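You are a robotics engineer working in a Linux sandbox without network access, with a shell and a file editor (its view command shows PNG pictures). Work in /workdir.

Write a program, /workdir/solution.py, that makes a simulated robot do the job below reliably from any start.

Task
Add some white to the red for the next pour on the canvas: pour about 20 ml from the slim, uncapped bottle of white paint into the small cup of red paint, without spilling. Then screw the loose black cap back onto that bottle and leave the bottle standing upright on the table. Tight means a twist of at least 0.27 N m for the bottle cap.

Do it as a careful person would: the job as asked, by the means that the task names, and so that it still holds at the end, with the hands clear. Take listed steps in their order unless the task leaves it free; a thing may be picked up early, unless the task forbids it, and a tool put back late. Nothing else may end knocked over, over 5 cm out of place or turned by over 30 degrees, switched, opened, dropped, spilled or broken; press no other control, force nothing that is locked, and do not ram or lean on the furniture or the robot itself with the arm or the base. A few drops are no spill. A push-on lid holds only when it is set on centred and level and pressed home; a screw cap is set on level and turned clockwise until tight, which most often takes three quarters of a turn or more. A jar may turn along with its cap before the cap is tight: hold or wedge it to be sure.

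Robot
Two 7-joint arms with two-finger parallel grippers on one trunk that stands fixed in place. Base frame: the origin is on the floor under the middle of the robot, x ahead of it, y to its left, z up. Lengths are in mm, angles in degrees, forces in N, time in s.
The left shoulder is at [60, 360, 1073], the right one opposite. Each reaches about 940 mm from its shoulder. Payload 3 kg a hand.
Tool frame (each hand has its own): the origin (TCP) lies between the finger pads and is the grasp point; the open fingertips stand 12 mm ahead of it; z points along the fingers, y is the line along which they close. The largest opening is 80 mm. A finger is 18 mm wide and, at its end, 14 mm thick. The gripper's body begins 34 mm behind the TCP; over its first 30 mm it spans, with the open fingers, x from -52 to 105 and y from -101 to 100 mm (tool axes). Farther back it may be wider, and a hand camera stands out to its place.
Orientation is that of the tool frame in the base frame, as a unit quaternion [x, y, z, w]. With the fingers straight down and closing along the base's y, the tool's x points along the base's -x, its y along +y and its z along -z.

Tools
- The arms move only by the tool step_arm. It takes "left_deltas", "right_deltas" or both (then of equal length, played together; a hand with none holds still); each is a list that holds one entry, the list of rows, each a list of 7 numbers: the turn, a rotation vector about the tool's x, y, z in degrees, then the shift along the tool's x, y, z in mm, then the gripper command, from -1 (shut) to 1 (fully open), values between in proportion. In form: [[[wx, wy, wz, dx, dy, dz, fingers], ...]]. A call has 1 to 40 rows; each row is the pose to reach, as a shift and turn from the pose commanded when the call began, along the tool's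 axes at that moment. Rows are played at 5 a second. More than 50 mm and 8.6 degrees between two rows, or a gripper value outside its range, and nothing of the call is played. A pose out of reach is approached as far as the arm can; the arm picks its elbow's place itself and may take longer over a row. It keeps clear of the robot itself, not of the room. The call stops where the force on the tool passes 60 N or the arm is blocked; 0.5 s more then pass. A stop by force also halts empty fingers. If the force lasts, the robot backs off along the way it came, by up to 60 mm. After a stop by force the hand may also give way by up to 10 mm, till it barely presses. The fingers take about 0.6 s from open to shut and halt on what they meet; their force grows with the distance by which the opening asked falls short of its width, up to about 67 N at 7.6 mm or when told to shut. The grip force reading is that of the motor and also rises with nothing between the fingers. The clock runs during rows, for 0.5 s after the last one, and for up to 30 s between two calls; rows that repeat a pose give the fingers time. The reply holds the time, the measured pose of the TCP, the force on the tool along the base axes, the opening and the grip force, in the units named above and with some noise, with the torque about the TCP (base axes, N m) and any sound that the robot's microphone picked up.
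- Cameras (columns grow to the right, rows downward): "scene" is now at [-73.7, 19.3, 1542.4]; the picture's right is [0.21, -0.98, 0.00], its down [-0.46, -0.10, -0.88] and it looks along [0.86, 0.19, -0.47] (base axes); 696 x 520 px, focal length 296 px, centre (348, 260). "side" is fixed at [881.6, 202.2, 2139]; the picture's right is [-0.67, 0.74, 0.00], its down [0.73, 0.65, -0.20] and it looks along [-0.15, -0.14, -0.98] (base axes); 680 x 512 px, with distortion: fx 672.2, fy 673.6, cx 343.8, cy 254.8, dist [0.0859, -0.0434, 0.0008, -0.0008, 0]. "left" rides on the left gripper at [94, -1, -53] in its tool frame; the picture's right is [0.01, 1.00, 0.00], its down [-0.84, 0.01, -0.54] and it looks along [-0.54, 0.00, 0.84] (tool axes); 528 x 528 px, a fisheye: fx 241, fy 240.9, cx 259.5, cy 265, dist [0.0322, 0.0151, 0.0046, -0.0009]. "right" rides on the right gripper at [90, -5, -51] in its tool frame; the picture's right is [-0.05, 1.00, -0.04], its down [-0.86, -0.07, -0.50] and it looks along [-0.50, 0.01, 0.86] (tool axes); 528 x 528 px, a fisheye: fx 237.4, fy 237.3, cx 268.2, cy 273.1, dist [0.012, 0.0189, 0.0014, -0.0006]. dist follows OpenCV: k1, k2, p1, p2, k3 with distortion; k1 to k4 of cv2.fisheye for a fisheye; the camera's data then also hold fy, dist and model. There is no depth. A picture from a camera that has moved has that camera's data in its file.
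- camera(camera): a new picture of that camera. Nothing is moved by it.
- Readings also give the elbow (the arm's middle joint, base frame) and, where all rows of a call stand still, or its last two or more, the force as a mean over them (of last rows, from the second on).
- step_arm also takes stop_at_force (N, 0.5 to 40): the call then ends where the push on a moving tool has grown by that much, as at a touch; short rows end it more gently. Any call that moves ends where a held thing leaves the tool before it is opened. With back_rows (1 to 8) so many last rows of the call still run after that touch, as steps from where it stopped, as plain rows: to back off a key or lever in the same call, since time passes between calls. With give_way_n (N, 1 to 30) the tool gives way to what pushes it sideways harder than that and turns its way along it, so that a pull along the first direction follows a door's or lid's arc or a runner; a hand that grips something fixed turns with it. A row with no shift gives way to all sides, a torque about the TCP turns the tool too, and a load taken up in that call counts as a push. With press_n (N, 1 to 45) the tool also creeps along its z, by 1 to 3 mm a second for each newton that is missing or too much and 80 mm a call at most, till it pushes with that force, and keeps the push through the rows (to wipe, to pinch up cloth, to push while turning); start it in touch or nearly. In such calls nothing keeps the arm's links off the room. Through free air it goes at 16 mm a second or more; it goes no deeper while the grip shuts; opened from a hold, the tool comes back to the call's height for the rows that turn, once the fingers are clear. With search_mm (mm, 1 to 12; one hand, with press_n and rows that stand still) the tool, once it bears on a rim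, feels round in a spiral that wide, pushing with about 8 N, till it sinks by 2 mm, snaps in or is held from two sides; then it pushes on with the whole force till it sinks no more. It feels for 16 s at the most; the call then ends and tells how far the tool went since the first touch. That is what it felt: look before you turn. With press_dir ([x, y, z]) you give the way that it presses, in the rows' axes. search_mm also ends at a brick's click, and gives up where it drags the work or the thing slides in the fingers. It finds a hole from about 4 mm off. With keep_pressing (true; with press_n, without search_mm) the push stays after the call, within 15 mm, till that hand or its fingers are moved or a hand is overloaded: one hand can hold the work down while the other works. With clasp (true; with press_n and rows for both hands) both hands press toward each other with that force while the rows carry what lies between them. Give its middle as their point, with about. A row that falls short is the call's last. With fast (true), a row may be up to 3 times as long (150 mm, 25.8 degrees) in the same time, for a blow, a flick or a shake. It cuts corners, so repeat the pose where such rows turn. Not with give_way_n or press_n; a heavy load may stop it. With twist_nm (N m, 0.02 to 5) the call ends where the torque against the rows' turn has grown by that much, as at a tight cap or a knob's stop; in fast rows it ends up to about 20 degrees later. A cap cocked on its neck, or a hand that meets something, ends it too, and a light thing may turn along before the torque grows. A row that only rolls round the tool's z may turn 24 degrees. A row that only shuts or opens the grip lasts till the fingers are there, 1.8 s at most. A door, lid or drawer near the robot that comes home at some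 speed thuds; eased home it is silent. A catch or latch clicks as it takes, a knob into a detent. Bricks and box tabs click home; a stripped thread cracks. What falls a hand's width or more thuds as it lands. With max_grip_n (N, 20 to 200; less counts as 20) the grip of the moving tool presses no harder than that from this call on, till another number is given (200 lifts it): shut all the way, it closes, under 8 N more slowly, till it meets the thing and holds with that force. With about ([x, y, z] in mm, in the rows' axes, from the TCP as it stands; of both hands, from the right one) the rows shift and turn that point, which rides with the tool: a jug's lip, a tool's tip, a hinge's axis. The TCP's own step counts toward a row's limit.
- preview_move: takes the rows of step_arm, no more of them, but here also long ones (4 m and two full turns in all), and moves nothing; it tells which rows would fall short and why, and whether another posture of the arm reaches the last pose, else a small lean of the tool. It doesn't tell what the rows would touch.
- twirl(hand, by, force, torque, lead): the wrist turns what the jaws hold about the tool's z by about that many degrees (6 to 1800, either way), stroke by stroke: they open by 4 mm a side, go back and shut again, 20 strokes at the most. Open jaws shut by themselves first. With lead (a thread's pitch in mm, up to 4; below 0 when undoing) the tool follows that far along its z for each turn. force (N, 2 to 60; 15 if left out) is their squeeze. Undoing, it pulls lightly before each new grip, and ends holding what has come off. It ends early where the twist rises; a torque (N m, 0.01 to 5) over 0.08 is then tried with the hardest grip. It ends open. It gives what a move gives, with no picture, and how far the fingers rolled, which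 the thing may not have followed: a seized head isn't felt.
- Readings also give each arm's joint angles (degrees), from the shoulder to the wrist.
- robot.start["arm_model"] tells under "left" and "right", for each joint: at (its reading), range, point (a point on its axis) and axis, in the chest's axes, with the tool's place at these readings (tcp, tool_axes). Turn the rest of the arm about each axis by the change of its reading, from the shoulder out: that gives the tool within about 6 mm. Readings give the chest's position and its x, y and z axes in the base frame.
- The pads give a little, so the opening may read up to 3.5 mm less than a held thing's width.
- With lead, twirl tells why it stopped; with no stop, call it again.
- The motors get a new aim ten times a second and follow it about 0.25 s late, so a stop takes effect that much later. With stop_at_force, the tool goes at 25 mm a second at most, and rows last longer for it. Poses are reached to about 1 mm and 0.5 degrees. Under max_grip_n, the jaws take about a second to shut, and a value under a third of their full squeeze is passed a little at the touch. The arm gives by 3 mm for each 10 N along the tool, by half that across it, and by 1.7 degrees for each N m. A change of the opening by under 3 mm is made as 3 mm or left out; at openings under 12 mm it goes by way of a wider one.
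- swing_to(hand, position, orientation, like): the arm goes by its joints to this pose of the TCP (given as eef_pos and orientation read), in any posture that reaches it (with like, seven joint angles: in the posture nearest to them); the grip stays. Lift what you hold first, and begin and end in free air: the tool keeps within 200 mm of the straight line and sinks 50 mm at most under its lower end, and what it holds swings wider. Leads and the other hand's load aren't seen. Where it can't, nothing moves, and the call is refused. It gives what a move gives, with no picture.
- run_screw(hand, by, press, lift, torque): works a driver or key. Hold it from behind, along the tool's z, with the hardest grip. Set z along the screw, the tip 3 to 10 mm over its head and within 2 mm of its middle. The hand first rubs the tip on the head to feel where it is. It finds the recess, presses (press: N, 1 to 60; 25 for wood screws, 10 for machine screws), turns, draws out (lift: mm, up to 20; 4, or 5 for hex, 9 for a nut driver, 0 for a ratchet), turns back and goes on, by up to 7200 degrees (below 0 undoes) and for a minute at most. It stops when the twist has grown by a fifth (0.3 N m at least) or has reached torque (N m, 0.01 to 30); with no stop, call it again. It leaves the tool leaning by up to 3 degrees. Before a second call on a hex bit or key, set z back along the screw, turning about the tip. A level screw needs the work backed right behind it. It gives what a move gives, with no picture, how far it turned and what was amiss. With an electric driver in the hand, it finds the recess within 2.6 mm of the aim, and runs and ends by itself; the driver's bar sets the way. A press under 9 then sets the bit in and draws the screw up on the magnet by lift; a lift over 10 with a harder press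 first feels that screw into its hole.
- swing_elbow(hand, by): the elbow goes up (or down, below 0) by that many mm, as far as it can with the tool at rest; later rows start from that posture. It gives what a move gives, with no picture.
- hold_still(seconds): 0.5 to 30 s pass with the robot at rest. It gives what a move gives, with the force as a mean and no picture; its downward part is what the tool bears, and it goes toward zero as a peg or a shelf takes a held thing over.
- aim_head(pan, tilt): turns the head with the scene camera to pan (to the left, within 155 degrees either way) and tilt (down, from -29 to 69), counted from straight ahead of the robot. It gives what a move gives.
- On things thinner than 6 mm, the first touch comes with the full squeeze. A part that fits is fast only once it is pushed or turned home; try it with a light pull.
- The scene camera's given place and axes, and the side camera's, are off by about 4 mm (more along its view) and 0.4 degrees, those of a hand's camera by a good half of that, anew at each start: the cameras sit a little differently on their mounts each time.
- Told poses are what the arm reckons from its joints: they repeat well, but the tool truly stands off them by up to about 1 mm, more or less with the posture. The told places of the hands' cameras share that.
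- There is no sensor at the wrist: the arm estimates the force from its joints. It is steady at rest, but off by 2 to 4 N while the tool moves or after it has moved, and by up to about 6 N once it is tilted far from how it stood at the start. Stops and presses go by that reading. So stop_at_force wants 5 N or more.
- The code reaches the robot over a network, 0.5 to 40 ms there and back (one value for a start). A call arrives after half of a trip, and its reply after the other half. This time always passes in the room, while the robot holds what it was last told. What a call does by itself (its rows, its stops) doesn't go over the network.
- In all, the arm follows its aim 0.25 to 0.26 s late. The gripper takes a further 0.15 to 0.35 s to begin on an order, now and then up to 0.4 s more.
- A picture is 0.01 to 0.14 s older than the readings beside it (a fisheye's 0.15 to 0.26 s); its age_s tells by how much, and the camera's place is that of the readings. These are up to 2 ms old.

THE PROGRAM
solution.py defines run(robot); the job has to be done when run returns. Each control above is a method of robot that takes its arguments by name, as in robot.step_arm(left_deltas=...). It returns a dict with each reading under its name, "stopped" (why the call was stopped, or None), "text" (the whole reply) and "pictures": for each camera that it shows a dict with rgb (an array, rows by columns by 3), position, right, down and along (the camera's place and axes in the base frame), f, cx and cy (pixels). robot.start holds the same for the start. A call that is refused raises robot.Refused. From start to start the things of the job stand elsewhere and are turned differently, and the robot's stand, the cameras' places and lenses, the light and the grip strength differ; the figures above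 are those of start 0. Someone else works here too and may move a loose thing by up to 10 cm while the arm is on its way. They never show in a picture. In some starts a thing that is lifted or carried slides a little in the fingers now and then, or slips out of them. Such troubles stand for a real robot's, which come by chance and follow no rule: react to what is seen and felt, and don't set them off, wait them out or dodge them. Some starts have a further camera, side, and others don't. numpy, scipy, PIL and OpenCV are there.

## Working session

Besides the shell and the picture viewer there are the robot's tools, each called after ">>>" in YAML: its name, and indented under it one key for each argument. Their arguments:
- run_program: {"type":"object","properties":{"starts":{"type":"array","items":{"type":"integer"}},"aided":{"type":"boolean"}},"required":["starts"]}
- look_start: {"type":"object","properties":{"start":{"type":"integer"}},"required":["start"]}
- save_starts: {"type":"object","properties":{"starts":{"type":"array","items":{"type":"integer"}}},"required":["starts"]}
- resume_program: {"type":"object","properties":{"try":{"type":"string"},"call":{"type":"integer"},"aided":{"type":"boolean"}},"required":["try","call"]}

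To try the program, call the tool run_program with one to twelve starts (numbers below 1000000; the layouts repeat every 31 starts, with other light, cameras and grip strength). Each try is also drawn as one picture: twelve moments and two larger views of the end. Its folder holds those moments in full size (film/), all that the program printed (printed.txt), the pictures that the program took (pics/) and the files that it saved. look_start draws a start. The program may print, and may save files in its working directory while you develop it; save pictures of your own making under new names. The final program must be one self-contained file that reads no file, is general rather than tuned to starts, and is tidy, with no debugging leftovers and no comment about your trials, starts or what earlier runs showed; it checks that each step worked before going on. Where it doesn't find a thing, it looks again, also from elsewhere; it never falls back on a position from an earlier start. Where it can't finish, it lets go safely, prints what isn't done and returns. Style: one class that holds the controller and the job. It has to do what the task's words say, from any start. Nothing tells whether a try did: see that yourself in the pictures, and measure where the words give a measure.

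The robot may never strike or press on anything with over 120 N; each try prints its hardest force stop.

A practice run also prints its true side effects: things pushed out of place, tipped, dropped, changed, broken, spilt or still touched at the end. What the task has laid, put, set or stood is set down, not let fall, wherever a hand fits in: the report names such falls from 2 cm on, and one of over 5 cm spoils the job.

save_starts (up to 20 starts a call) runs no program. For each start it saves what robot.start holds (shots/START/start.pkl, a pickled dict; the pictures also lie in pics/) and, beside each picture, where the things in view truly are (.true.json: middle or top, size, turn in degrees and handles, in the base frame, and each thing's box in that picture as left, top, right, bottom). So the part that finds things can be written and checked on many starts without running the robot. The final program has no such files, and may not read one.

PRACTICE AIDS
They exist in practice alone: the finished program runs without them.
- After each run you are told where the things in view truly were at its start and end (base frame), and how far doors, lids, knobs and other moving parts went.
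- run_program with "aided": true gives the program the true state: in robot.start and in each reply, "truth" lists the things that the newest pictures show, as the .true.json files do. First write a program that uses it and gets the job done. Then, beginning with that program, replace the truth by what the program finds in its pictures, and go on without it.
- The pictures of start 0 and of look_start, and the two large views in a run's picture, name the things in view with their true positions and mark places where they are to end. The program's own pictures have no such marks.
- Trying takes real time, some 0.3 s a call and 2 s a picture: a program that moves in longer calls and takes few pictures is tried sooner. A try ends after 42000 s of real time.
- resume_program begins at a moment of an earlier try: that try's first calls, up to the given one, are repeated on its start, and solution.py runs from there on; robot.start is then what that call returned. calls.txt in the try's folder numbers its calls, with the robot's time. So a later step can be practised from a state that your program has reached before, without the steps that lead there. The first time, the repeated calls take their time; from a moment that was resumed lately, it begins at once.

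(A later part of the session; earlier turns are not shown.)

```bash
cd /workdir && cat src/m_job.py src/n_look.py
```

```text
# ---------------------------------------------------------------- the job

class PaintJob:
    """The controller and the job. A step that can't be done raises RuntimeError."""

    def __init__(self, robot):
        self.robot = robot
        self.state = dict(robot.start)
        self.arms = {hand: make_arm(robot.start, hand) for hand in HANDS}
        self.aim = {hand: self.pose(hand) for hand in HANDS}
        self.opening = {hand: 80.0 for hand in HANDS}
        self.camera_offsets, self.colour_casts = {}, {}

        self.table = None  # the height of its top
        self.edge = None  # a point on its front edge, and the direction onto it
        self.bottle = self.cup = self.cap = None  # the middles of their feet, where they last stood
        self.clutter = []  # upright cylinders (x, y, top, radius)
        self.covered_spots = self.free_spots = None
        self.doubted = []  # places at which the bottle was seen, but not got hold of

        self.holder = None  # the hand that holds the bottle
        self.wrist_side = self.grip_yaw = None
        self.mouth, self.lean = USUAL_MOUTH, 0.0  # the held bottle's place and forward lean in the hand's frame
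        self.lifted = False
        self.first_levels = None  # of the paint in the bottle, as seen from each viewpoint
        self.poured, self.gauged = 0.0, False  # what has run out, and whether the level has been read since
        self.cap_room = NARROW_ROOM  # how far from the lying cap the bottle has to stand
        self.cap_on = False

    # ------------------------------------------------------------ moving

    def call(self, control, **arguments):
        reply = getattr(self.robot, control)(**arguments)
        self.state.update(reply)
        return reply

    def pose(self, hand):
        return (np.array(self.state[hand + "_eef_pos"]),
                Rotation.from_quat(self.state[hand + "_orientation"]).as_matrix())

    def hand_frame(self, hand):
        """The TCP, and axes that point ahead, to the left and up while the hand holds the bottle upright."""
        place, tool = self.pose(hand)
        return place, tool @ level_tool(0).T

    def joints(self, hand):
        return np.array(self.state[hand + "_joint angles"])

    def gap(self, hand):
        return self.state[hand + "_finger_gap"]

    def off_aim(self, hand, pose):
        """How far the hand stands from a pose, in mm and in degrees."""
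        place, tool = self.pose(hand)
        return np.linalg.norm(place - pose[0]), np.degrees(Rotation.from_matrix(tool.T @ pose[1]).magnitude())

    def play(self, hand, poses, **options):
        """Go through the poses, a row each. Returns why the motion stopped early, or None."""
        for first in range(0, len(poses), 40):
            chunk = poses[first:first + 40]
            origin, axes = self.aim[hand]
            rows = [[*np.degrees(Rotation.from_matrix(axes.T @ tool).as_rotvec()).tolist(),
                     *(axes.T @ (place - origin)).tolist(), float(self.opening[hand]) / 40 - 1]
                    for place, tool in chunk]
            stopped = self.call("step_arm", **{hand + "_deltas": [rows]}, **options)["stopped"]
            shift, angle = self.off_aim(hand, chunk[-1])
            self.aim[hand] = self.pose(hand) if stopped or shift > 2.5 or angle > 1.2 else chunk[-1]
            if stopped:
                return stopped
        return None

    def line(self, hand, place, tool, step, swing):
        origin, axes = self.aim[hand]
        twist = Rotation.from_matrix(axes.T @ (axes if tool is None else tool)).as_rotvec()
        count = int(max(np.linalg.norm(place - origin) / step, np.degrees(np.linalg.norm(twist)) / swing)) + 1
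        shares = np.convolve(np.ones(count), np.ones(min(count, 3))).cumsum()
        return [(origin + s * (place - origin), axes @ Rotation.from_rotvec(s * twist).as_matrix())
                for s in shares / shares[-1]]

    def follow(self, hand, poses):
        """Play poses that lead through free air."""
        stopped = self.play(hand, poses)
        shift, angle = self.off_aim(hand, poses[-1])
        if stopped or shift > 8 or angle > 3:
            raise RuntimeError(f"the {hand} hand didn't get where it was sent ({stopped or 'out of reach'})")

    def move(self, hand, place, tool=None, step=35.0, swing=6.0):
        self.follow(hand, self.line(hand, place, tool, step, swing))

    def shift(self, hand, by, step=35.0):
        self.move(hand, self.aim[hand][0] + by, step=step)

    def settle(self, hand, place, tool):
        """Go to a pose, and take out what the arm misses it by."""
        self.move(hand, place, tool, step=15)
        for _ in range(3):
            if self.off_aim(hand, (place, tool))[0] < 0.6:
                break
            self.play(hand, [(self.aim[hand][0] + 0.8 * (place - self.pose(hand)[0]), tool)])

    def touch_down(self, hand, depth):
        """Lower the hand till it meets something, by this much at most. Returns whether it did."""
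        place, tool = self.aim[hand]
        steps = np.linspace(0, depth, int(depth / 2) + 2)[1:]
        return self.play(hand, [(place - s * UP, tool) for s in steps], stop_at_force=6) is not None

    def swing(self, hand, place, tool, posture):
        reply = self.call("swing_to", hand=hand, position=place.tolist(), like=posture.tolist(),
                          orientation=Rotation.from_matrix(tool).as_quat().tolist())
        self.aim[hand] = self.pose(hand)
        if reply["stopped"] or self.off_aim(hand, (place, tool))[0] > 10:
            raise RuntimeError(f"the {hand} arm didn't get where it was swung ({reply['stopped']})")

    def fingers(self, hand, opening):
        self.opening[hand] = min(opening, 80.0)
        self.play(hand, [self.aim[hand]] * 2)

    def release(self, hand):
        """Open a little, by stages, so that nothing that clings to a pad is flung."""
        for opening in self.gap(hand) + np.array([4, 7.5, 11, 16]):
            self.fingers(hand, opening)

    def hover(self, hand, place, yaw=0.0):
        """Bring the empty hand to a place high over the table, fingers down."""
        arm, place, tool = self.arms[hand], np.array(place, float), down_tool(yaw)
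        if self.aim[hand][1][2, 2] < -0.7:
            self.move(hand, place, tool, step=45, swing=8)
        else:
            posture, _ = arm_reach(arm, np.array([[0.0, 0, 0, 110, 0, 70, 0]]), place[None], tool[None])
            self.swing(hand, place, tool, posture[0])

    def rise(self, hand, height):
        """Go straight up, unless the hand is that high over the table already."""
        missing = self.table + height - self.aim[hand][0][2]
        if missing > 5:
            self.play(hand, self.line(hand, self.aim[hand][0] + missing * UP, None, 30, 6))

    def park(self, hand):
        self.hover(hand, [500, 420 * self.arms[hand].mirror, 1130])

    # ------------------------------------------------------------ planning

    def posts(self, *names):
        """The named things and the clutter, as upright cylinders."""
        sizes = {"bottle": (BOTTLE_HEIGHT + 5, BOTTLE_RADIUS), "cup": (CUP_HEIGHT, CUP_RADIUS),
                 "cap": (CAP_HEIGHT, CAP_RADIUS)}
        return self.clutter + [(*getattr(self, name)[:2], self.table + sizes[name][0], sizes[name][1])
                               for name in names if getattr(self, name) is not None]

    def bearing(self, hand, place):
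        return azimuth(place - self.arms[hand].points[0])

    def level_posture(self, hand, place, side):
        """A rough posture for level fingers; side tells which way the wrist is bent."""
        base = -self.arms[hand].mirror * self.bearing(hand, place)
        return np.array([base + 10 * side, 45, 0, 100, -125 * side, 60, -25 * side])

    def down_posture(self, hand, place, yaw):
        mirror, bearing = self.arms[hand].mirror, self.bearing(hand, place)
        return np.array([-mirror * bearing, 35, 0, 80, 0, 65, mirror * (yaw - bearing)])

    def rate(self, hand, postures, paths, posts):
        """For each path of poses: its least slack in the joints, its least room, and its first posture."""
        arm, joints = self.arms[hand], np.array(postures, float)
        slack = room = np.full(len(paths), 999.0)
        first = None
        for poses in zip(*paths):
            joints, spare = arm_reach(arm, joints, np.array([p[0] for p in poses]), np.array([p[1] for p in poses]))
            first = joints if first is None else first
            balls = arm_balls(arm, joints)
            over_table = (balls[..., 2] - balls[..., 3]).min(1) - self.table
            slack = np.minimum(slack, spare)
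            room = np.minimum(room, np.where(over_table < 0, over_table, room_left(balls, posts)))
        return slack, room, first

    @staticmethod
    def merit(slack, room):
        """Above zero for a path that can be taken; it rises with both margins till they are ample."""
        return np.minimum(np.minimum(1.5 * (slack - 7), room - 3), 25)

    def plan_grasp(self, hand, side):
        """The best way for level fingers to come at the bottle."""
        bends = np.arange(14.0, 92.0, 4.0)
        yaws = self.bearing(hand, self.bottle) + self.arms[hand].mirror * side * bends
        grip = self.bottle + GRIP_HEIGHT * UP
        paths = [[(grip - back * heading(yaw) + lift * UP, level_tool(yaw)) for back, lift in
                  [(STAND_OFF, OVERHEAD), (STAND_OFF, 0), (60, 0), (30, 0), (0, 0), (0, CARRY_HEIGHT)]] for yaw in yaws]
        slack, room, first = self.rate(hand, [self.level_posture(hand, grip, side)] * len(paths), paths,
                                       self.posts("cup", "cap"))
        merit = self.merit(slack, room)
        best = np.argmax(merit - 0.05 * np.abs(bends - 36))
        return SimpleNamespace(merit=merit[best], hand=hand, side=side, yaw=yaws[best], posture=first[best])

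    def pour_pose(self, plan, tilt, lift=0.0):
        """The tool's pose with the bottle tipped by tilt and its lip over the cup."""
        ahead = heading(plan.way)
        upright = turn(UP, plan.yaw) @ turn([0, 1, 0], -self.lean)
        frame = turn(np.cross(UP, ahead), tilt) @ upright
        lip = self.mouth + upright.T @ ahead * NECK_RADIUS
        over_rim = np.interp(tilt, [0, 45, 70, 85, 100], [190, 108, 58, 38, 33]) + plan.lift + lift
        short = np.interp(tilt, [0, LOOK_TILT], [80, 6])
        return self.cup + (CUP_HEIGHT + over_rim) * UP - short * ahead - frame @ lip, frame @ level_tool(0)

    def plan_pour(self, side):
        """The best way for the left hand to tip the bottle so that its own camera looks into the cup."""
        bearing = self.bearing("left", self.cup)
        plans = [SimpleNamespace(yaw=bearing + side * bend, way=bearing + side * bend - slant, tilt=0.0,
                                 lift=max(0, slant - 70), cost=0.05 * abs(bend - 38) + 0.4 * (slant - 50))
                 for bend in range(18, 64, 5) for slant in (50, 56, 62, 70, 80)]
        paths = [[self.pour_pose(plan, tilt) for tilt in np.linspace(0, LAST_TILT, 9)] for plan in plans]
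        slack, room, _ = self.rate("left", [self.level_posture("left", self.cup, side)] * len(paths), paths,
                                   self.posts("cup"))
        for plan, merit in zip(plans, self.merit(slack, room + 10)):
            plan.merit = merit
        return max(plans, key=lambda plan: (plan.merit > 0, plan.merit - plan.cost))

    def from_above(self, spots):
        """The merit of bringing the right hand straight down over a bottle on each of these spots."""
        paths = [[(spot + lift * UP, down_tool(0)) for lift in (OVERHEAD, BOTTLE_HEIGHT)] for spot in spots]
        return self.merit(self.rate("right", [self.down_posture("right", spot, 0) for spot in spots], paths, [])[0], 999)

    def from_the_side(self, hand, side, spots, posts):
        """For each spot, the merit and the yaw of the best way for the level hand to hold the bottle there."""
        yaws = self.bearing(hand, spots)[:, None] + self.arms[hand].mirror * side * np.array([38, 22, 54])
        paths = [[(spot + (GRIP_HEIGHT + lift) * UP - back * heading(yaw), level_tool(yaw))
                  for back, lift in [(0, CARRY_HEIGHT), (0, 0), (45, 0), (STAND_OFF, 0)]]
                 for spot, choices in zip(spots, yaws) for yaw in choices]
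        slack, room, _ = self.rate(hand, [self.level_posture(hand, path[0][0], side) for path in paths], paths, posts)
        merit = self.merit(slack, room - 10).reshape(yaws.shape)
        return merit.max(1), yaws[np.arange(len(spots)), merit.argmax(1)]

    def plan_stand(self, hand, side, purpose):
        """The best free spot for this hand to stand the bottle on.

        The purpose is to "screw" the cap on there, to "wait" while the cap is picked up, or to "regrasp" the
        bottle with the left hand. A spot that also suits the screwing is preferred.
        """
        spots = self.free_spots[apart(self.free_spots, self.cup) > 90]
        if not len(spots):
            raise RuntimeError("there is no free spot on the table to stand the bottle on")
        screwing, posts = self.from_above(spots), self.posts("cup")
        merits = [screwing] if purpose == "screw" else []
        if purpose != "screw" and self.cap is not None:
            merits.append(0.4 * (apart(spots, self.cap) - (self.cap_room if purpose == "wait" else 50)))
            posts += [(*self.cap[:2], self.table + (400 if purpose == "wait" else CAP_HEIGHT), 25)]
        if purpose == "regrasp":
            merits.append(self.from_the_side("left", 1, spots, posts)[0])
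        merit, yaws = self.from_the_side(hand, side, spots, posts)
        merit = np.min(merits + [merit], 0)
        both = np.minimum(merit, screwing)
        cost = np.abs(spots[:, 1]) / 100 + np.maximum(90 - self.behind_edge(spots), 0) / 10
        best = np.argmax(np.where(both > 0, both + 50, merit) - cost)
        return SimpleNamespace(merit=merit[best], spot=spots[best], yaw=yaws[best])

    def plan_hold(self):
        """The best grasp for the left hand, with all that it is to do with the bottle in mind."""
        plans = [self.plan_grasp("left", side) for side in (1, -1)]
        for plan in plans:
            plan.merit = min(plan.merit, self.plan_pour(plan.side).merit, self.plan_stand("left", plan.side, "screw").merit)
            if plan.merit > 3:
                return plan
        return max(plans, key=lambda plan: plan.merit)

    def over_cap(self, place):
        """Where the right hand begins its way down to a cap at this place."""
        return place + OVERHEAD * UP - 30 * heading(self.bearing("right", place))

    def plan_cap_grasp(self, place, options=None, alone=False):
        """The best yaw and lean for the right hand to come down on a cap; it leans only where it must to reach."""
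        bearing = self.bearing("right", place)
        options = options or ([(bearing + yaw, 0) for yaw in range(-90, 166, 15)]
                              + [(bearing + yaw, lean) for yaw in (-30, 0, 30) for lean in (10, 18)]
                              + [(bearing + yaw, -lean) for yaw in (-155, 155) for lean in (15, 25, 35)])
        posts = self.posts("bottle", "cup")
        if self.holder:
            balls = arm_balls(self.arms["left"], self.joints("left")[None])[0, :-2]
            posts += [(x, y, z + radius, radius) for x, y, z, radius in balls]
        paths = [[(stop, down_tool(*option)) for stop in
                  (self.over_cap(place), place + 120 * UP, place + 60 * UP, place + CAP_HEIGHT * UP)] for option in options]
        slack, room, _ = self.rate("right", [self.down_posture("right", place, yaw) for yaw, _ in options], paths,
                                   [] if alone else posts)
        merit, costs = self.merit(slack, room + 5), []
        for yaw, lean in options:
            tips = place + 35 * heading(np.array([yaw - 90, yaw + 90]))[:, None]
            crowding = 25 - apart(tips, self.covered_spots).min(initial=25)
            costs.append(0.03 * abs(yaw - 45) + crowding + (18 + 0.3 * abs(lean) if lean else 0))
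        best = np.argmax(np.where(merit > 0, merit - costs, merit - 100))
        return SimpleNamespace(merit=merit[best], yaw=options[best][0], lean=options[best][1])

    # ------------------------------------------------------------ looking

    def look(self, camera, wait=0.5, shots=1):
        """A view from the camera once all is at rest; several shots are averaged against the grain."""
        self.call("hold_still", seconds=wait)
        pictures = [self.call("camera", camera=camera)["pictures"][camera] for _ in range(shots)]
        view = make_view({**pictures[-1], "rgb": np.mean([picture["rgb"] for picture in pictures], 0)})
        if camera in HANDS:
            (place, tool), gap = self.pose(camera), self.gap(camera)
            if self.camera_offsets.get(camera) is None and gap > 78:
                self.camera_offsets[camera] = camera_offset(seen_from(view, place, tool), gap)
            if self.camera_offsets.get(camera) is not None:
                view.place = view.place + tool @ self.camera_offsets[camera]
            view.valid = clear_sight(seen_from(view, place, tool), gap)
        if camera not in self.colour_casts:
            self.colour_casts[camera] = colour_cast(view)
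        add_planes(view, self.colour_casts[camera])
        return view

    def look_around(self, aside):
        """Views of the table's front from both hands and, last, from the head."""
        views = []
        for hand, places in (("left", [[600, 290, 1100]]), ("right", [[660, -40, 1080], [600, -230, 1080]])):
            for place in places:
                self.hover(hand, np.add(place, aside))
                views.append(self.look(hand))
            self.park(hand)
        self.call("aim_head", pan=4, tilt=40)
        return views + [self.look("scene")]

    def survey(self):
        """Find the cup, the bottle and the cap, and see what else is on the table."""
        heights = TABLE_HEIGHT + np.array([-10, 0, 10]) if self.table is None else [self.table]
        feet = grid(np.arange(610, 1000, 6), np.arange(-350, 540, 6), heights).reshape(-1, 3)
        doubts = sum((apart(feet, place) < 40 for place in self.doubted), np.zeros(len(feet)))
        for aside in ([0, 0, 0], [-50, 90, -30], [60, -80, -30]):
            views = self.look_around(aside)
            cup, cup_score = find_standing([(view, view.red) for view in views], 15, cup_outline, feet)
            bottle, score = find_standing([(view, view.white) for view in views], 30, bottle_outline, feet[doubts < 2], 6)
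            if cup_score > 0.4 and score > 0.3:
                break
            doubts[:] = 0
        else:
            raise RuntimeError("the bottle isn't to be seen standing" if cup_score > 0.4 else "the cup isn't to be seen")
        if self.table is None:
            self.table = (cup[2] + bottle[2]) / 2
        self.cup, self.bottle = self.on_table(cup), self.on_table(bottle)
        self.map_table(views)
        if not self.cap_on:
            self.find_cap()
            self.park("right")

    def on_table(self, place):
        return np.array([place[0], place[1], self.table])

    def behind_edge(self, places):
        return (places - self.edge[0]) @ self.edge[1]

    def map_table(self, views):
        """Note the other paint cups, the covered parts of the table, and the spots that are free."""
        cells = grid(np.arange(560, 1100, 5), np.arange(-420, 560, 5), [self.table])[:, :, 0]
        self.edge = front_edge(views[:-1], self.table)
        inside = self.behind_edge(cells)
        others = (inside > 25) & (apart(cells, self.bottle) > 50) & (apart(cells, self.cup) > 60)
        covered = ndimage.binary_opening(unlike_table(views, cells)[0] & others)
        tall = ndimage.binary_opening(unlike_table(views, cells + 35 * UP)[1] & others, np.ones((7, 7)))
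        free = (5 * ndimage.distance_transform_edt(~covered & ~tall) > 45) & (inside > 55)
        free &= (cells[..., 0] < 840) & (np.abs(cells[..., 1]) < 270)
        sparse = cells[::3, ::3]
        self.clutter = [(x, y, self.table + 95, 12) for x, y, _ in sparse[tall[::3, ::3]]]
        self.covered_spots = cells[covered]
        self.free_spots = np.vstack([sparse[free[::3, ::3]], self.bottle])

    def find_cap(self):
        """Look for the cap from above: first where it was, then along the table's front. Sightings add up."""
        areas = ([] if self.cap is None else [self.cap]) + [[800, -180], [780, -290], [800, -60], [740, 80], [900, -200]]
        self.cap, best, sightings = None, 0.25, []
        for area in map(self.on_table, areas):
            bearing, shoulder = self.bearing("right", area), self.on_table(self.arms["right"].points[0])
            self.hover("right", shoulder + min(apart(area, shoulder) - 60, 670) * heading(bearing) + 250 * UP, bearing)
            top, score = find_disc(self.look("right", shots=3), area + CAP_HEIGHT * UP, 170)
            if self.behind_edge(top) > 0 and apart(top, self.bottle) > 38:
                sightings.append((top, score))
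                total = 0.15 + sum(sure - 0.15 for place, sure in sightings if apart(place, top) < 6)
                if total > best:
                    self.cap, best = self.on_table(top), total
            if best > 0.38:
                break

    def sight_bottle(self, hand, strict=True):
        """Check from the level hand that the bottle stands where it is thought to, and refine that place."""
        view = self.look(hand)
        fits = [find_standing([(view, view.white)], 30, bottle_outline, self.bottle + grid(steps, steps, [0]), tries)
                for steps, tries in (([0], 1), ([-4, 0, 4], 1), (np.arange(-108, 109, 4), 3))]
        foot, score = max(fits, key=lambda fit: fit[1] - 0.2 * (apart(fit[0], self.bottle) > 12))
        near = apart(foot, self.bottle) < 20
        if near and score > 0.45:
            self.bottle = self.on_table(foot)
        elif strict and not (near and score > 0.22):
            raise RuntimeError("the bottle doesn't stand where it was seen")

    def see_cap(self, view, rim, bare, span):
        """The middle of the cap's rim in the hand's frame, near the place given; None where it isn't seen."""
        for stages in ([((6, span, 7, 0), (1.5, 0.5, 0.5, 1))], [((1.5, 0.5, 1, 0), (0.25, 0.25, 0.25, 1))]):
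            wires = cap_wires(view.place[2] - rim[2], bare)
            pose, score = match_wires(view, wires, [*rim, 0], stages, faint=0.06, dark_inside=True)
            rim = pose[:3]
        return rim if score > 0.5 else None

    def see_mouth(self, hand, spans, view=None):
        """The mouth and the lean of the bottle between the fingers, in the hand's frame; None where it isn't seen."""
        view = seen_from(view or self.look(hand), *self.hand_frame(hand))
        if self.cap_on:
            rim = self.see_cap(view, self.mouth - CAP_HOME * UP, 13, spans[1])
            return None if rim is None else (rim + CAP_HOME * UP, 0.0)
        stages = [((*spans, 0), (2, 0.7, 0.7, 1)), ((2, 0.5, 1, 4), (1, 0.5, 0.5, 2)),
                  ((0.5, 0.25, 0.25, 1), (0.25, 0.25, 0.25, 0.5))]
        fits = []
        for change in (0, 4, -4, 8, -8):
            fits.append(match_wires(view, bottle_wires(), [*self.mouth, self.lean + change], stages))
            if fits[-1][1] > 0.55:
                break
        pose, score = max(fits, key=lambda fit: fit[1])
        return (pose[:3], pose[3]) if score > 0.45 else None
```

```bash
cd /workdir && cat src/o_bottle.py src/p_pour.py
```

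```text
    # ------------------------------------------------------------ handling the bottle

    def hold_bottle(self):
        """Get the bottle into the left hand. One that stands awkwardly for it is moved first."""
        if self.holder:
            return
        plan = self.plan_hold()
        if plan.merit <= 0:
            fetch = max((self.plan_grasp(hand, side) for hand in HANDS for side in (1, -1)),
                        key=lambda fetch: min(fetch.merit, self.plan_stand(fetch.hand, fetch.side, "regrasp").merit))
            self.take_bottle(fetch)
            self.move_bottle("regrasp")
            self.let_go()
            plan = self.plan_hold()
        self.take_bottle(plan)

    def take_bottle(self, plan):
        if plan.merit < -3:
            raise RuntimeError("no hand can get at the bottle and on to the cup")
        hand, ahead = plan.hand, heading(plan.yaw)
        self.wrist_side, self.grip_yaw = plan.side, plan.yaw
        self.swing(hand, self.bottle + (GRIP_HEIGHT + OVERHEAD) * UP - STAND_OFF * ahead, level_tool(plan.yaw),
                   plan.posture)
        self.shift(hand, (130 - OVERHEAD) * UP)
        found_again = any(apart(place, self.bottle) < 15 for place in self.doubted)
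        self.doubted.append(self.bottle)
        for back in (STAND_OFF, 55, 0):
            self.sight_bottle(hand, strict=not found_again)
            self.move(hand, self.bottle + GRIP_HEIGHT * UP - back * ahead, step=20)
        self.grip_bottle(hand)
        self.doubted.clear()

    def grip_bottle(self, hand):
        """Centre the open hand on the standing bottle and close it."""
        self.mouth, self.lean = USUAL_MOUTH, 0.0
        seen = self.see_mouth(hand, (10, 6, 8))
        if seen is None:
            raise RuntimeError("the bottle isn't between the fingers")
        place, frame = self.hand_frame(hand)
        self.settle(hand, place + frame @ np.clip(seen[0] - USUAL_MOUTH, [-12, -8, -3], 12), level_tool(self.grip_yaw))
        if hand == "left" and not self.gauged:
            self.gauge_paint(place + frame @ seen[0])
        self.fingers(hand, GRIP_OPENING)
        self.holder = hand
        self.check_grip()
        place, frame = self.hand_frame(hand)
        self.bottle = self.on_table(place + frame @ self.mouth)

    def check_grip(self, view=None):
        """Follow the bottle's place in the fingers. With a view given, only a clear slide is taken up."""
        if self.gap(self.holder) < GRIP_OPENING + 4:
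            raise RuntimeError("the bottle isn't in the fingers")
        seen = self.see_mouth(self.holder, (8, 0.7, 8) if view else (14, 0.7, 35), view)
        if seen and (view is None or np.linalg.norm(seen[0] - self.mouth) > 3):
            self.mouth, self.lean = seen
        if np.linalg.norm(self.mouth - USUAL_MOUTH) > 14 or not (seen or view):
            raise RuntimeError("the bottle has slid in the fingers")

    def lift_bottle(self):
        if not self.lifted:
            self.lifted = True
            self.shift(self.holder, CARRY_HEIGHT * UP, step=10)
        self.check_grip()

    def stand_bottle(self, spot, yaw, margin):
        """Carry the bottle to a spot and feel for the table there, from margin above it on."""
        hand, place = self.holder, spot + BOTTLE_HEIGHT * UP - turn(UP, yaw) @ self.mouth
        self.move(hand, place + CARRY_HEIGHT * UP, level_tool(yaw), step=30)
        self.move(hand, place + margin * UP, step=20)
        for _ in range(2):
            touched = self.touch_down(hand, self.aim[hand][0][2] - place[2] + 8)
            if touched and self.pose(hand)[0][2] - place[2] < margin - 14:
                self.bottle, self.grip_yaw, self.lifted = spot, yaw, False
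                return
        self.move(hand, place + CARRY_HEIGHT * UP, step=20)
        raise RuntimeError("the bottle didn't come down on the table")

    def move_bottle(self, purpose):
        """Stand the bottle on the best spot, and keep hold of it there."""
        plan = self.plan_stand(self.holder, self.wrist_side, purpose)
        if self.holder == "left" and apart(plan.spot, self.aim["right"][0]) < 190:
            self.park("right")
        self.lift_bottle()
        self.stand_bottle(plan.spot, plan.yaw, 22)
        self.check_grip()
        if np.linalg.norm(self.mouth - USUAL_MOUTH) > 4 or abs(self.lean) > 2.5:
            self.regrip()

    def regrip(self):
        hand = self.release_bottle()
        self.move(hand, self.bottle + GRIP_HEIGHT * UP, step=10)
        self.grip_bottle(hand)

    def release_bottle(self):
        """Open the hand round the standing bottle; a bottle that clings to a pad is gripped and let go anew."""
        hand = self.holder
        for _ in range(4):
            self.release(hand)
            seen = self.see_mouth(hand, (6, 12, 5))
            if seen is None or abs(seen[0][1]) < 4.5:
                break
            self.fingers(hand, GRIP_OPENING)
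        self.fingers(hand, 80)
        self.holder, self.lifted, self.mouth, self.lean = None, False, USUAL_MOUTH, 0.0
        return hand

    def back_off(self, hand):
        place, frame = self.hand_frame(hand)
        self.shift(hand, -np.clip(STAND_OFF - (self.bottle - place) @ frame[:, 0], 0, STAND_OFF) * frame[:, 0], step=15)

    def let_go(self):
        """Set down what the hands hold, open them and take them out of the way."""
        if self.pose("right")[1][2, 2] < -0.7:
            if self.holds_cap() and not self.cap_on:
                self.rise("right", OVERHEAD)
                self.put_cap_down(self.cap, self.plan_cap_grasp(self.cap))
            self.clear_right_hand()
        if self.holder:
            if self.lifted and self.gap(self.holder) > GRIP_OPENING + 4:
                self.rise(self.holder, GRIP_HEIGHT + CARRY_HEIGHT)
                self.stand_bottle(self.bottle, self.grip_yaw, 70)
            self.release_bottle()
        for hand in HANDS:
            if self.pose(hand)[1][2, 2] > -0.7:
                self.back_off(hand)
                self.rise(hand, GRIP_HEIGHT + OVERHEAD)
                self.park(hand)

    # ------------------------------------------------------------ pouring

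    def pour(self):
        """Pour in portions that rather fall short, till the paint in the bottle has sunk by the dose."""
        self.hold_bottle()
        for _ in range(5):
            if self.poured > DOSE - SHORTFALL:
                return
            self.lift_bottle()
            plan = self.go_to_cup()
            try:
                self.let_flow(plan, 0.9 * (DOSE - self.poured))
            finally:
                self.tip(plan, LOOK_TILT, 8)
                self.call("hold_still", seconds=1.5)
                self.tip(plan, 0, 6)
            self.check_grip()
            self.stand_bottle(self.bottle, self.grip_yaw, 22)
            self.regrip()
        raise RuntimeError("little paint comes out of the bottle")

    def tip(self, plan, tilt, pace, lift=0.0):
        tilts = np.linspace(plan.tilt, tilt, int(abs(tilt - plan.tilt) / pace) + 2)[1:]
        poses = [self.pour_pose(plan, angle, lift * angle / LOOK_TILT) for angle in tilts]
        plan.tilt = tilt
        self.follow("left", self.line("left", *poses[0], 45, 8.3) + poses[1:])

    def go_to_cup(self):
        """Bring the half-tipped bottle over the cup; it stays high till the cup is seen in its place."""
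        for _ in range(3):
            plan = self.plan_pour(self.wrist_side)
            if plan.merit < -3:
                break
            self.move("left", *self.pour_pose(plan, 0), step=30)
            self.tip(plan, LOOK_TILT, 6, lift=55)
            view = self.look("left")
            self.check_grip(view)
            rim = find_rim(view, self.cup + CUP_HEIGHT * UP, 132)
            if rim is not None and apart(rim, self.cup) < 15:
                self.cup = self.on_table(rim)
                self.move("left", *self.pour_pose(plan, LOOK_TILT), step=20)
                return plan
            self.tip(plan, 0, 6, lift=55)
            if rim is None:
                break
            self.cup = self.on_table(rim)
        raise RuntimeError("the cup isn't where the bottle can be tipped over it")

    def check_cup(self):
        """See that the cup stands under the bottle's lip."""
        rim = find_rim(self.look("left"), self.cup + CUP_HEIGHT * UP, 12)
        if rim is None or apart(rim, self.cup) > 9:
            raise RuntimeError("the cup isn't under the bottle")
        return self.on_table(rim)

    def see_neck(self):
        view = self.look("left")
        self.check_grip(view)
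        place, frame = self.hand_frame("left")
        return neck_whiteness(view, place + frame @ self.mouth, frame @ turn([0, 1, 0], self.lean) @ UP)

    def find_onset(self, plan):
        """Tip the bottle bit by bit till the paint is half way along the neck, and return that tilt."""
        expected = 94.2 + 0.38 * (34 - np.median(self.first_levels) + self.poured / ML_PER_MM)
        self.tip(plan, expected - 8, 4)
        self.check_cup()
        self.tip(plan, expected - 4, 2)
        empty = self.see_neck()
        for tilt in expected + np.array([-2.5, -1.5, -0.8, -0.1, 0.6, 1.3, 2.3]):
            self.tip(plan, tilt, 2)
            filled = (self.see_neck() > np.maximum(empty + 0.15, -0.6)).mean()
            if filled > 0.5:
                return tilt - 1.2 * (filled - 0.5)
        return expected + 1

    def let_flow(self, plan, wanted):
        """Hold the bottle tipped past the onset, as far and as long as the amount needs. A slide ends it early."""
        self.cup = self.check_cup()
        onset = self.find_onset(plan)
        self.gauged = False
        self.tip(plan, onset + 3.5 + wanted / 9, 2)
        mouth, began, seconds = self.mouth, self.state["time_s"] - 0.5, wanted / FLOW
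        try:
            while self.mouth is mouth and self.state["time_s"] < began + seconds - 1.5:
                self.see_neck()
            if self.mouth is mouth and self.state["time_s"] < began + seconds - 0.25:
                self.call("hold_still", seconds=max(began + seconds - self.state["time_s"], 0.5))
        finally:
            self.poured += FLOW * (self.state["time_s"] - began)

    def gauge_paint(self, mouth):
        """Read the level from the open hand round the standing bottle, and correct what is thought to be poured."""
        place, readings = self.aim["left"][0], []
        for index, rise in enumerate((16, 8, 0)):
            self.move("left", place + rise * UP, step=8)
            search = (36, 14) if self.first_levels is None else (self.first_levels[index] - self.poured / ML_PER_MM, 8)
            readings.append(paint_level(self.look("left", shots=2), mouth, *search))
        levels, scores = np.transpose(readings)
        if self.first_levels is None:
            self.first_levels = levels
        elif scores.max() > 0.4:
            self.poured = ML_PER_MM * np.median((self.first_levels - levels)[scores > 0.4])
        self.gauged = True
```

```bash
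cd /workdir && cat src/q_cap.py dev/trace.py dev/nopour.py dev/weigh.py ed.py lg pl.py dv.py
```

```text
    # ------------------------------------------------------------ capping

    def close_bottle(self):
        """Screw the cap onto the bottle, which the left hand holds standing on the table."""
        self.hold_bottle()
        if not self.cap_on:
            if self.cap is not None and self.plan_cap_grasp(self.cap, alone=True).lean:
                self.cap_room = WIDE_ROOM
            self.move_bottle("wait")
        for _ in range(5):
            if not self.cap_on and self.take_cap():
                if self.from_above([self.bottle])[0] < -3:
                    self.move_bottle("screw")
                self.seat_cap()
            if self.cap_on and self.tighten_cap():
                return
        raise RuntimeError("the cap didn't go on")

    def holds_cap(self):
        return self.opening["right"] == 0 and abs(self.gap("right") - 2 * CAP_RADIUS) < 4

    def carry_cap(self, place, tool=None, step=30.0):
        """Move the right hand. Returns whether the cap is still in it."""
        self.play("right", self.line("right", place, tool, step, 6))
        if self.holds_cap() and self.off_aim("right", (place, self.aim["right"][1]))[0] > 8:
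            raise RuntimeError("the right hand didn't get where it was sent with the cap")
        return self.holds_cap()

    def clear_right_hand(self):
        if self.opening["right"] < 46:
            self.fingers("right", 46)
        if self.table is not None:
            self.rise("right", OVERHEAD + 15)
        self.opening["right"] = 80.0
        self.park("right")

    def feel_table(self, place, tool):
        """Lower the right hand till it, or the cap in it, meets the table. Returns whether it did."""
        self.settle("right", place + (FINGER_AHEAD + CAP_HEIGHT + 8) * UP, tool)
        return self.touch_down("right", CAP_HEIGHT + 16) and self.pose("right")[0][2] < self.table + FINGER_AHEAD + 10

    def take_cap(self):
        """Pick up the cap. Returns whether the right hand holds it, fingers straight down."""
        self.rise("right", OVERHEAD)
        self.opening["right"] = 80.0
        self.find_cap()
        if self.cap is None:
            raise RuntimeError("the cap isn't to be seen")
        plan = self.plan_cap_grasp(self.cap)
        if plan.merit < -3:
            self.park("right")
            self.cap_room = max(self.cap_room + 30, WIDE_ROOM)
            self.move_bottle("wait")
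            return False
        tool = down_tool(plan.yaw, plan.lean)
        self.move("right", self.over_cap(self.cap), tool)
        self.move("right", self.cap + 120 * UP)
        top, score = find_disc(self.look("right"), self.cap + CAP_HEIGHT * UP, 15)
        if score < 0.3:
            return False
        self.cap, self.opening["right"] = self.on_table(top), 56.0
        if not self.feel_table(self.cap, tool):
            return False
        self.settle("right", np.array([*self.cap[:2], self.pose("right")[0][2] + 4]), tool)
        self.fingers("right", 0)
        if not (self.holds_cap() and self.carry_cap(self.cap + 120 * UP, step=15)
                and self.carry_cap(self.over_cap(self.cap))):
            self.fingers("right", 56)
            return False
        if plan.lean:
            self.bring_cap_nearer(plan)
        return not plan.lean

    def bring_cap_nearer(self, plan):
        """Put the cap, which the leaning hand holds, where that hand can come straight down on it."""
        spots = self.free_spots[(apart(self.free_spots, self.bottle) > 110) & (apart(self.free_spots, self.cup) > 90)]
        for spot in spots[np.argsort(apart(spots, self.arms["right"].points[0]))[:60:3]]:
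            upright = self.plan_cap_grasp(spot)
            if not upright.lean and min(upright.merit, self.plan_cap_grasp(spot, [(plan.yaw, plan.lean)]).merit) > 0:
                self.put_cap_down(spot, plan)
                return
        raise RuntimeError("there is no room to take the cap from above")

    def put_cap_down(self, spot, plan):
        tool = down_tool(plan.yaw, plan.lean)
        if all(self.carry_cap(stop, tool) for stop in (self.over_cap(spot), spot + 120 * UP, spot + 40 * UP)):
            self.feel_table(spot, tool)
            self.release("right")
            self.fingers("right", 56)
            self.cap = spot

    def seat_cap(self):
        """Centre the held cap over the neck by the left hand's camera, and feel it down onto it."""
        self.check_grip()
        place, frame = self.hand_frame("left")
        mouth, tool = place + frame @ self.mouth, down_tool(self.grip_yaw + STROKE / 2)
        aim = mouth + (CAP_HEIGHT + 7) * UP
        if not (self.carry_cap(mouth + (OVERHEAD - BOTTLE_HEIGHT) * UP, tool) and self.carry_cap(aim, step=12)):
            return
        for _ in range(2):
            rim = self.see_cap(seen_from(self.look("left"), *self.hand_frame("left")), self.mouth + 6 * UP, 3.3, 6)
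            if rim is not None:
                aim = self.pose("right")[0] + frame @ ((self.mouth + 4 * UP - rim) * [0.35, 1, 1])
                self.settle("right", aim, tool)
        self.touch_down("right", CAP_SEATED + 12)
        if aim[2] - self.pose("right")[0][2] < CAP_SEATED:
            self.play("right", [self.aim["right"]] * 5, press_n=8, search_mm=5)
            self.aim["right"] = self.pose("right")
        self.cap_on = aim[2] - self.pose("right")[0][2] > CAP_SEATED
        if self.holds_cap() and not self.cap_on:
            raise RuntimeError("the cap doesn't sink onto the neck")

    def tighten_cap(self):
        """Turn the cap stroke by stroke. Returns whether it is both tight and all the way down."""
        place = self.pose("right")[0]
        if self.opening["right"] > 0:
            origin, frame = self.hand_frame("left")
            place, self.opening["right"] = origin + frame @ self.mouth + 6 * UP, 46.0
            self.move("right", place + (OVERHEAD - BOTTLE_HEIGHT) * UP, down_tool(self.grip_yaw + STROKE / 2))
        tight = False
        for stroke in range(11):
            self.move("right", place, down_tool(self.grip_yaw + STROKE / 2), step=15, swing=8)
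            reply = self.call("twirl", hand="right", by=STROKE, force=20, lead=3, torque=TIGHT if stroke < 8 else 0.3)
            self.aim["right"], self.opening["right"] = self.pose("right"), 46.0
            tight = "torque asked for" in (reply["stopped"] or "")
            if tight:
                break
            place = place - min(0.5, max(0, 3 - 0.5 * stroke)) * UP
        self.clear_right_hand()
        rim = self.see_cap(seen_from(self.look("left"), *self.hand_frame("left")), self.mouth - CAP_SEATED * UP, 13, 5)
        self.cap_on = rim is not None
        return tight and self.cap_on and self.mouth[2] - rim[2] > CAP_HOME - 1.5

    # ------------------------------------------------------------ the whole

    def leave_bottle(self):
        """Let go of the bottle and see that it stays standing."""
        if self.holder:
            hand = self.release_bottle()
            self.back_off(hand)
            self.sight_bottle(hand)
        self.let_go()

    def do(self):
        """Go through the steps. After a setback the hands let go, the table is surveyed anew and the step repeated."""
        steps = [("pouring the white paint", self.pour), ("screwing the cap on", self.close_bottle),
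                 ("leaving the bottle standing", self.leave_bottle)]
        for attempt in range(ATTEMPTS):
            try:
                if attempt:
                    self.let_go()
                self.survey()
                while steps:
                    steps[0][1]()
                    steps.pop(0)
                print(f"Done: about {self.poured:.0f} ml poured, the cap is tight and the bottle stands.")
                return
            except (RuntimeError, self.robot.Refused) as setback:
                print(f"Setback in {steps[0][0]}: {setback}")
        try:
            self.let_go()
        except (RuntimeError, self.robot.Refused) as setback:
            print(f"The hands couldn't be cleared: {setback}")
        print("Not done: " + ", ".join(name for name, _ in steps) + f" (about {self.poured:.0f} ml poured).")


def run(robot):
    PaintJob(robot).do()


import pickle, traceback, time, functools
_J = []; ATTEMPTS = 3
def _short(x):
    if isinstance(x, SimpleNamespace): return '<view>' if hasattr(x, 'rgb') else '{' + ' '.join(f'{k}={_short(v)}' for k, v in vars(x).items() if k != 'posture') + '}'
    if isinstance(x, np.ndarray): return '[' + ' '.join('%.1f' % v for v in x) + ']' if x.ndim == 1 and x.size < 8 else ('%.2f' % x if x.ndim == 0 else '<a>')
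    if isinstance(x, (float, np.floating)): return '%.2f' % x
    if isinstance(x, (tuple, list)): return '(' + ' '.join(map(_short, x)) + ')' if len(x) < 5 else '<l>'
    return '<f>' if callable(x) else str(x)
def _log(*a):
    s = _J[0]; print(s.ncall, s.state['time_s'], *[_short(x) for x in a], file=s.logf, flush=True)
def _traced(f, enter, args=True):
    @functools.wraps(f)
    def g(*a, **k):
        s = _J[0]; b = [x for x in a if x is not s] if args else []
        if enter: _log('>', f.__name__, *b)
        s.stack.append(f.__name__)
        try: r = f(*a, **k)
        except Exception as e:
            if enter: _log('!', f.__name__, repr(e)[:200])
            raise
        finally: s.stack.pop()
        if r is not None or not enter: _log('  =', f.__name__, r)
        return r
    return g
for _n in 'find_standing find_disc match_wires find_rim paint_level front_edge camera_offset'.split():
    globals()[_n] = _traced(globals()[_n], False)
for _n in 'plan_grasp plan_pour plan_stand plan_cap_grasp see_cap check_cup sight_bottle check_grip'.split():
    setattr(PaintJob, _n, _traced(getattr(PaintJob, _n), False))
for _n in ('survey find_cap take_bottle grip_bottle stand_bottle move_bottle release_bottle let_go pour go_to_cup let_flow tip close_bottle take_cap '
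           'feel_table touch_down bring_cap_nearer put_cap_down seat_cap tighten_cap leave_bottle gauge_paint find_onset regrip').split():
    setattr(PaintJob, _n, _traced(getattr(PaintJob, _n), True))
NAMES = dict(bottle='white paint bottle', cup='red paint cup', cap='bottle cap')
class Dev(PaintJob):
    def __init__(s, robot):
        s.T = {}; s.ncall = 0; s.meta = []; s.logf = open('log.txt', 'w'); s.stack = []; s.t0 = time.time(); _J[:] = [s]
        super().__init__(robot)
    def call(s, control, **kw):
        r = super().call(control, **kw); s.ncall += 1
        ex = [l[:130] for l in r['text'].split('\n') if l and (not l.startswith(('left', 'right', 'chest', 'head', 'time')) or 'hand' in l)]
        if ex and control != 'camera':
            h = kw.get('hand') or ('left' if 'left_deltas' in kw else 'right'); _log('    ', control, str(ex), s.pose(h)[0], np.array(s.state[h + '_force']), s.gap(h))
        if control == 'camera':
            seen = [t['name'] for t in r.get('truth') or []]; s.T.update({t['name']: t for t in r.get('truth') or []}); cam = kw['camera']
            s.meta.append(dict(n=s.ncall, cam=cam, tag=s.stack[-1] if s.stack else '', stack=list(s.stack), truth=dict(s.T), seen=seen,
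                               job={k: v for k, v in vars(s).items() if k in ('table', 'bottle', 'cup', 'cap', 'mouth', 'lean', 'grip_yaw', 'cap_on', 'holder', 'wrist_side', 'lifted', 'first_levels', 'poured')},
                               st={k: v for k, v in s.state.items() if k not in ('pictures', 'truth', 'text', 'arm_model')}))
            pickle.dump(s.meta, open('meta.pkl', 'wb'))
            _log('pic', len(s.meta), 'r%d' % (time.time() - s.t0), cam, *([s.pose(cam)[0], s.gap(cam)] if cam in HANDS else []),
                 *['%s%s t%s' % (k, s.T[n]['centre'], s.T[n]['tilt']) for k, n in NAMES.items() if n in seen])
        return r
    def map_table(s, views):
        super().map_table(views); _log('map', s.table, len(s.clutter), len(s.covered_spots), len(s.free_spots))
        pickle.dump((s.table, s.clutter, s.covered_spots, s.free_spots, s.bottle, s.cup, s.camera_offsets, s.colour_casts), open('map.pkl', 'wb'))
    def gauge_paint(s, mouth):
        p = s.poured; super().gauge_paint(mouth); _log('GAUGE', p, s.poured, s.first_levels)
    def see_neck(s):
        s.stack.append('see_neck')
        try: w = super().see_neck()
        finally: s.stack.pop()
        _log('NECK', np.degrees(np.arccos(s.hand_frame('left')[1][2, 2])), w[::4]); return w
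def run(robot):
    j = Dev(robot); t0 = time.time()
    try: j.do(); _log('real', time.time() - t0)
    except Exception: traceback.print_exc(limit=-3); _log(traceback.format_exc())

def _no_flow(s, plan, wanted): s.poured = 20
Dev.let_flow = _no_flow

class Weigh(Dev):
    def pic(s, cam, tag, wait=1.5):
        if wait: s.call('hold_still', seconds=wait)
        s.stack.append(tag); s.call('camera', camera=cam); s.stack.pop()
    def ft(s, n):
        t = s.T[NAMES[n]]; return np.array([*t['centre'][:2], t['foot_top_z'][0]], float)
    def transfer(s, name, dest, tag, stay=False):
        h = 'right'; height, pitch, opening = dict(bottle=(80, 4, 40), cup=(36, 24, 56))[name]
        b = s.ft(name)
        tool = lambda p, bend: turn(UP, s.bearing(h, p) - bend) @ turn([0, 1, 0], pitch - 4) @ level_tool(0)
        R = tool(b, 15); g = b + height * UP; pre = g - 70 * R[:, 2]
        if s.aim[h][1][2, 2] < -0.7:
            q, _ = arm_reach(s.arms[h], s.level_posture(h, g, 1)[None], (pre + 200 * UP)[None], R[None], 30); s.swing(h, pre + 200 * UP, R, q[0])
        elif np.linalg.norm(s.aim[h][0] - pre) > 30: s.move(h, pre + 160 * UP, R)
        s.move(h, pre, R); s.play(h, s.line(h, g, None, 15, 3)); s.fingers(h, opening); s.play(h, s.line(h, g + 75 * UP, None, 12, 3))
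        R2 = tool(dest, 15)
        s.play(h, s.line(h, dest + (height + 65) * UP, R2, 20, 3)); s.play(h, s.line(h, dest + (height + 10) * UP, R2, 15, 3)); s.touch_down(h, 20); s.release(h)
        for _ in range(4):
            s.pic(h, '', 0)
            if abs((s.ft(name) - s.pose(h)[0]) @ R2[:, 1]) < 4.5: break
            _log('STUCK', name); s.fingers(h, opening); s.release(h)
        s.fingers(h, 80)
        s.play(h, s.line(h, s.aim[h][0] - 70 * R2[:, 2], None, 15, 3)); s.pic(h, tag)
        if not stay: s.shift(h, 170 * UP)
    def go(s):
        h = 'right'
        s.survey(); lay27 = apart(s.bottle, [780, -66, 0]) < 12 and apart(s.cup, [770, 34, 0]) < 12
        s.pour()
        if not lay27: s.close_bottle(); s.leave_bottle(); return
        s.lift_bottle()
        s.stand_bottle(np.array([760, -150, s.table]), 0, 22); s.check_grip(); s.leave_bottle()
        s.hover(h, (680, -100, 1080)); s.look(h)
        sc = s.T['scale']; ax = heading(sc['yaw'] + 90); ax = ax * np.sign(ax[0])
        spot = np.array([*sc['centre'][:2], sc['foot_top_z'][1]]) - 45 * ax
        s.transfer('bottle', spot, 'Wbottle', True); s.transfer('bottle', np.array([780, -345, s.table]), ''); s.transfer('cup', spot, 'Wcup')
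        s.park(h); s.pic(h, '', 0)
def run(robot):
    j = Weigh(robot)
    try: j.go()
    except Exception: traceback.print_exc(limit=-2); _log(traceback.format_exc())
import re
def sub(f,old,new):
    s=open('/workdir/src/'+f).read(); assert s.count(old)==1,(f,old,s.count(old)); open('/workdir/src/'+f,'w').write(s.replace(old,new))
def fn(f,name,new):
    """replace a def (method or function) by new text"""
    s=open('/workdir/src/'+f).read(); m=re.search(r'^( *)def %s\('%name,s,re.M); ind=len(m.group(1))
    lines=s[m.start():].split('\n'); k=1
    while k<len(lines) and (not lines[k].strip() or len(lines[k])-len(lines[k].lstrip())>ind): k+=1
    while not lines[k-1].strip(): k-=1
    open('/workdir/src/'+f,'w').write(s[:m.start()]+new.strip('\n')+'\n'+'\n'.join(lines[k:]))
#!/bin/bash
# lg run start [grep pattern]
cat /workdir/runs/$(printf %03d $1)_start$2/log.txt | grep -v "check_grip None\|sight_bottle None" | sed "s/the force on the tool changed by as much as was asked; the commanded pose[^]]*\]/FORCE/; s/\.00\?\b//g" | grep -E "${3:-.}" | cut -c1-${W:-160}
import sys,re,glob
for d in sorted(glob.glob('/workdir/runs/%03d_start*'%int(sys.argv[1])),key=lambda d:int(d.split('start')[-1])):
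    if len(sys.argv)>2 and d.split('start')[-1] not in sys.argv[2:]: continue
    out=[];real=''
    for l in open(d+'/log.txt'):
        if m:=re.search(r'= paint_level \((\S+) (\S+)\)',l): out.append('%.1f/%.0f'%(float(m[1]),10*float(m[2])))
        if m:=re.search(r'GAUGE (\S+) (\S+)',l): out.append('[%.1f>%.1f]'%(float(m[1]),float(m[2])) if float(m[1]) else '')
        if m:=re.search(r'= find_onset (\S+)',l): out.append('on'+m[1][:-1])
        if m:=re.search(r' ! (\S+) RuntimeError',l): out.append('!'+m[1])
        if m:=re.search(r' r(\d+) ',l): real=m[1]
    print(d.split('start')[-1],'r'+real,' '.join(out)[:700])
import pickle,glob,os,json
exec(compile(''.join(open(f).read() for f in sorted(glob.glob('/workdir/src/*.py'))),'/workdir/solution.py','exec'))
from mont import mont
np.set_printoptions(precision=2,suppress=True,linewidth=200)
def in_tool(v,st,h):
    R=Rotation.from_quat(st[h+'_orientation']).as_matrix(); t=np.array(st[h+'_eef_pos'])
    w=SimpleNamespace(**vars(v)); w.place=R.T@(v.place-t); w.axes=v.axes@R; return w
def crop(v,P,half,size=360,pts=(),gamma=1):
    u=project(v,np.array(P,float)); k=size/(2*half)
    M=np.array([[k,0,size/2-k*u[0]],[0,k,size/2-k*u[1]]])
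    im=cv2.warpAffine(np.clip(v.rgb[:,:,::-1],0,255).astype(np.uint8),M,(size,size),flags=cv2.INTER_CUBIC)
    if gamma!=1: im=(255*(im/255.)**gamma).astype(np.uint8)
    for i,Q in enumerate(pts):
        for q in project(v,Q).reshape(-1,2):
            q=(q-u)*k+size/2
            if 0<=q[0]<size-1 and 0<=q[1]<size-1: im[int(round(q[1])),int(round(q[0]))]=[(0,255,0),(255,255,0),(0,255,255),(255,0,255)][i%4]
    return im
def layouts():
    L={}
    for i in sorted(int(d) for d in os.listdir('shots')):
        T=L.setdefault(i%31,{})
        for f in glob.glob(f'shots/{i}/pics/*.true.json'):
            for t in json.load(open(f))['things']: T.setdefault(t['name'],t)
    return L
def foot(t): return np.array([*t['centre'][:2],t['foot_top_z'][0]+0.0])
NAMES=dict(bottle='white paint bottle',cup='red paint cup',cap='bottle cap')
def metas(d):
    M=pickle.load(open(d+'/meta.pkl','rb'))
    fs=sorted((f[:-4] for f in glob.glob(d+'/pics/*.png') if '/000_' not in f),key=lambda f:int(f.split('/')[-1].split('_')[0]))
    for m,f in zip(M,fs):
        assert f.endswith(m['cam']),(f,m['cam']); m['file']=f
    for m in M: m['dir']=d; m['run']=d.split('/')[-1].replace('_start','/')
    return M
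def picture(m):
    b=m['file']; p=json.load(open(b+'.json')); p['rgb']=cv2.imread(b+'.png')[:,:,::-1]; return p
def tpose(m,h): return np.array(m['st'][h+'_eef_pos']),Rotation.from_quat(m['st'][h+'_orientation']).as_matrix()
def rundirs(*ns): return sorted([d for n in ns for d in glob.glob('/workdir/runs/%03d_start*'%n)],key=lambda d:(d.split('/')[-1][:3],int(d.split('start')[-1])))
_off={}
def offsets(M):
    d=M[0]['dir']
    if d not in _off:
        o={}
        for h in HANDS:
            for m in M:
                if m['cam']==h and m['st'][h+'_finger_gap']>79:
                    r=camera_offset(in_tool(make_view(picture(m)),m['st'],h),m['st'][h+'_finger_gap'])
                    if r is not None: o[h]=r; break
        _off[d]=o
    return _off[d]
def view_of(M,m):
    v=make_view(picture(m))
    c=m['cam']
    if c in HANDS:
        v.place=v.place+tpose(m,c)[1]@offsets(M)[c]; v.valid=clear_sight(in_tool(v,m['st'],c),m['st'][c+'_finger_gap'])
    if (m['dir'],c) not in _cast:
        first=[x for x in M if x['cam']==c][0]
        if first is m: _cast[m['dir'],c]=colour_cast(v)
        else: view_of(M,first)
    add_planes(v,_cast[m['dir'],c])
    return v
_cast={}
def get(M,cam,tag,k=0):
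    r=[m for m in M if m['cam']==cam and m['tag']==tag]
    return r[k] if r else None
def true(m,k): return foot(m['truth'][NAMES[k]])
def topview(v,z,xs=np.arange(1100,540,-2.),ys=np.arange(560,-420,-2.)):
    px=project(v,grid(xs,ys,[z])[:,:,0]).astype(np.float32)
    return cv2.remap(np.clip(v.rgb[:,:,::-1],0,255).astype(np.uint8),px[...,0],px[...,1],cv2.INTER_LINEAR)
```

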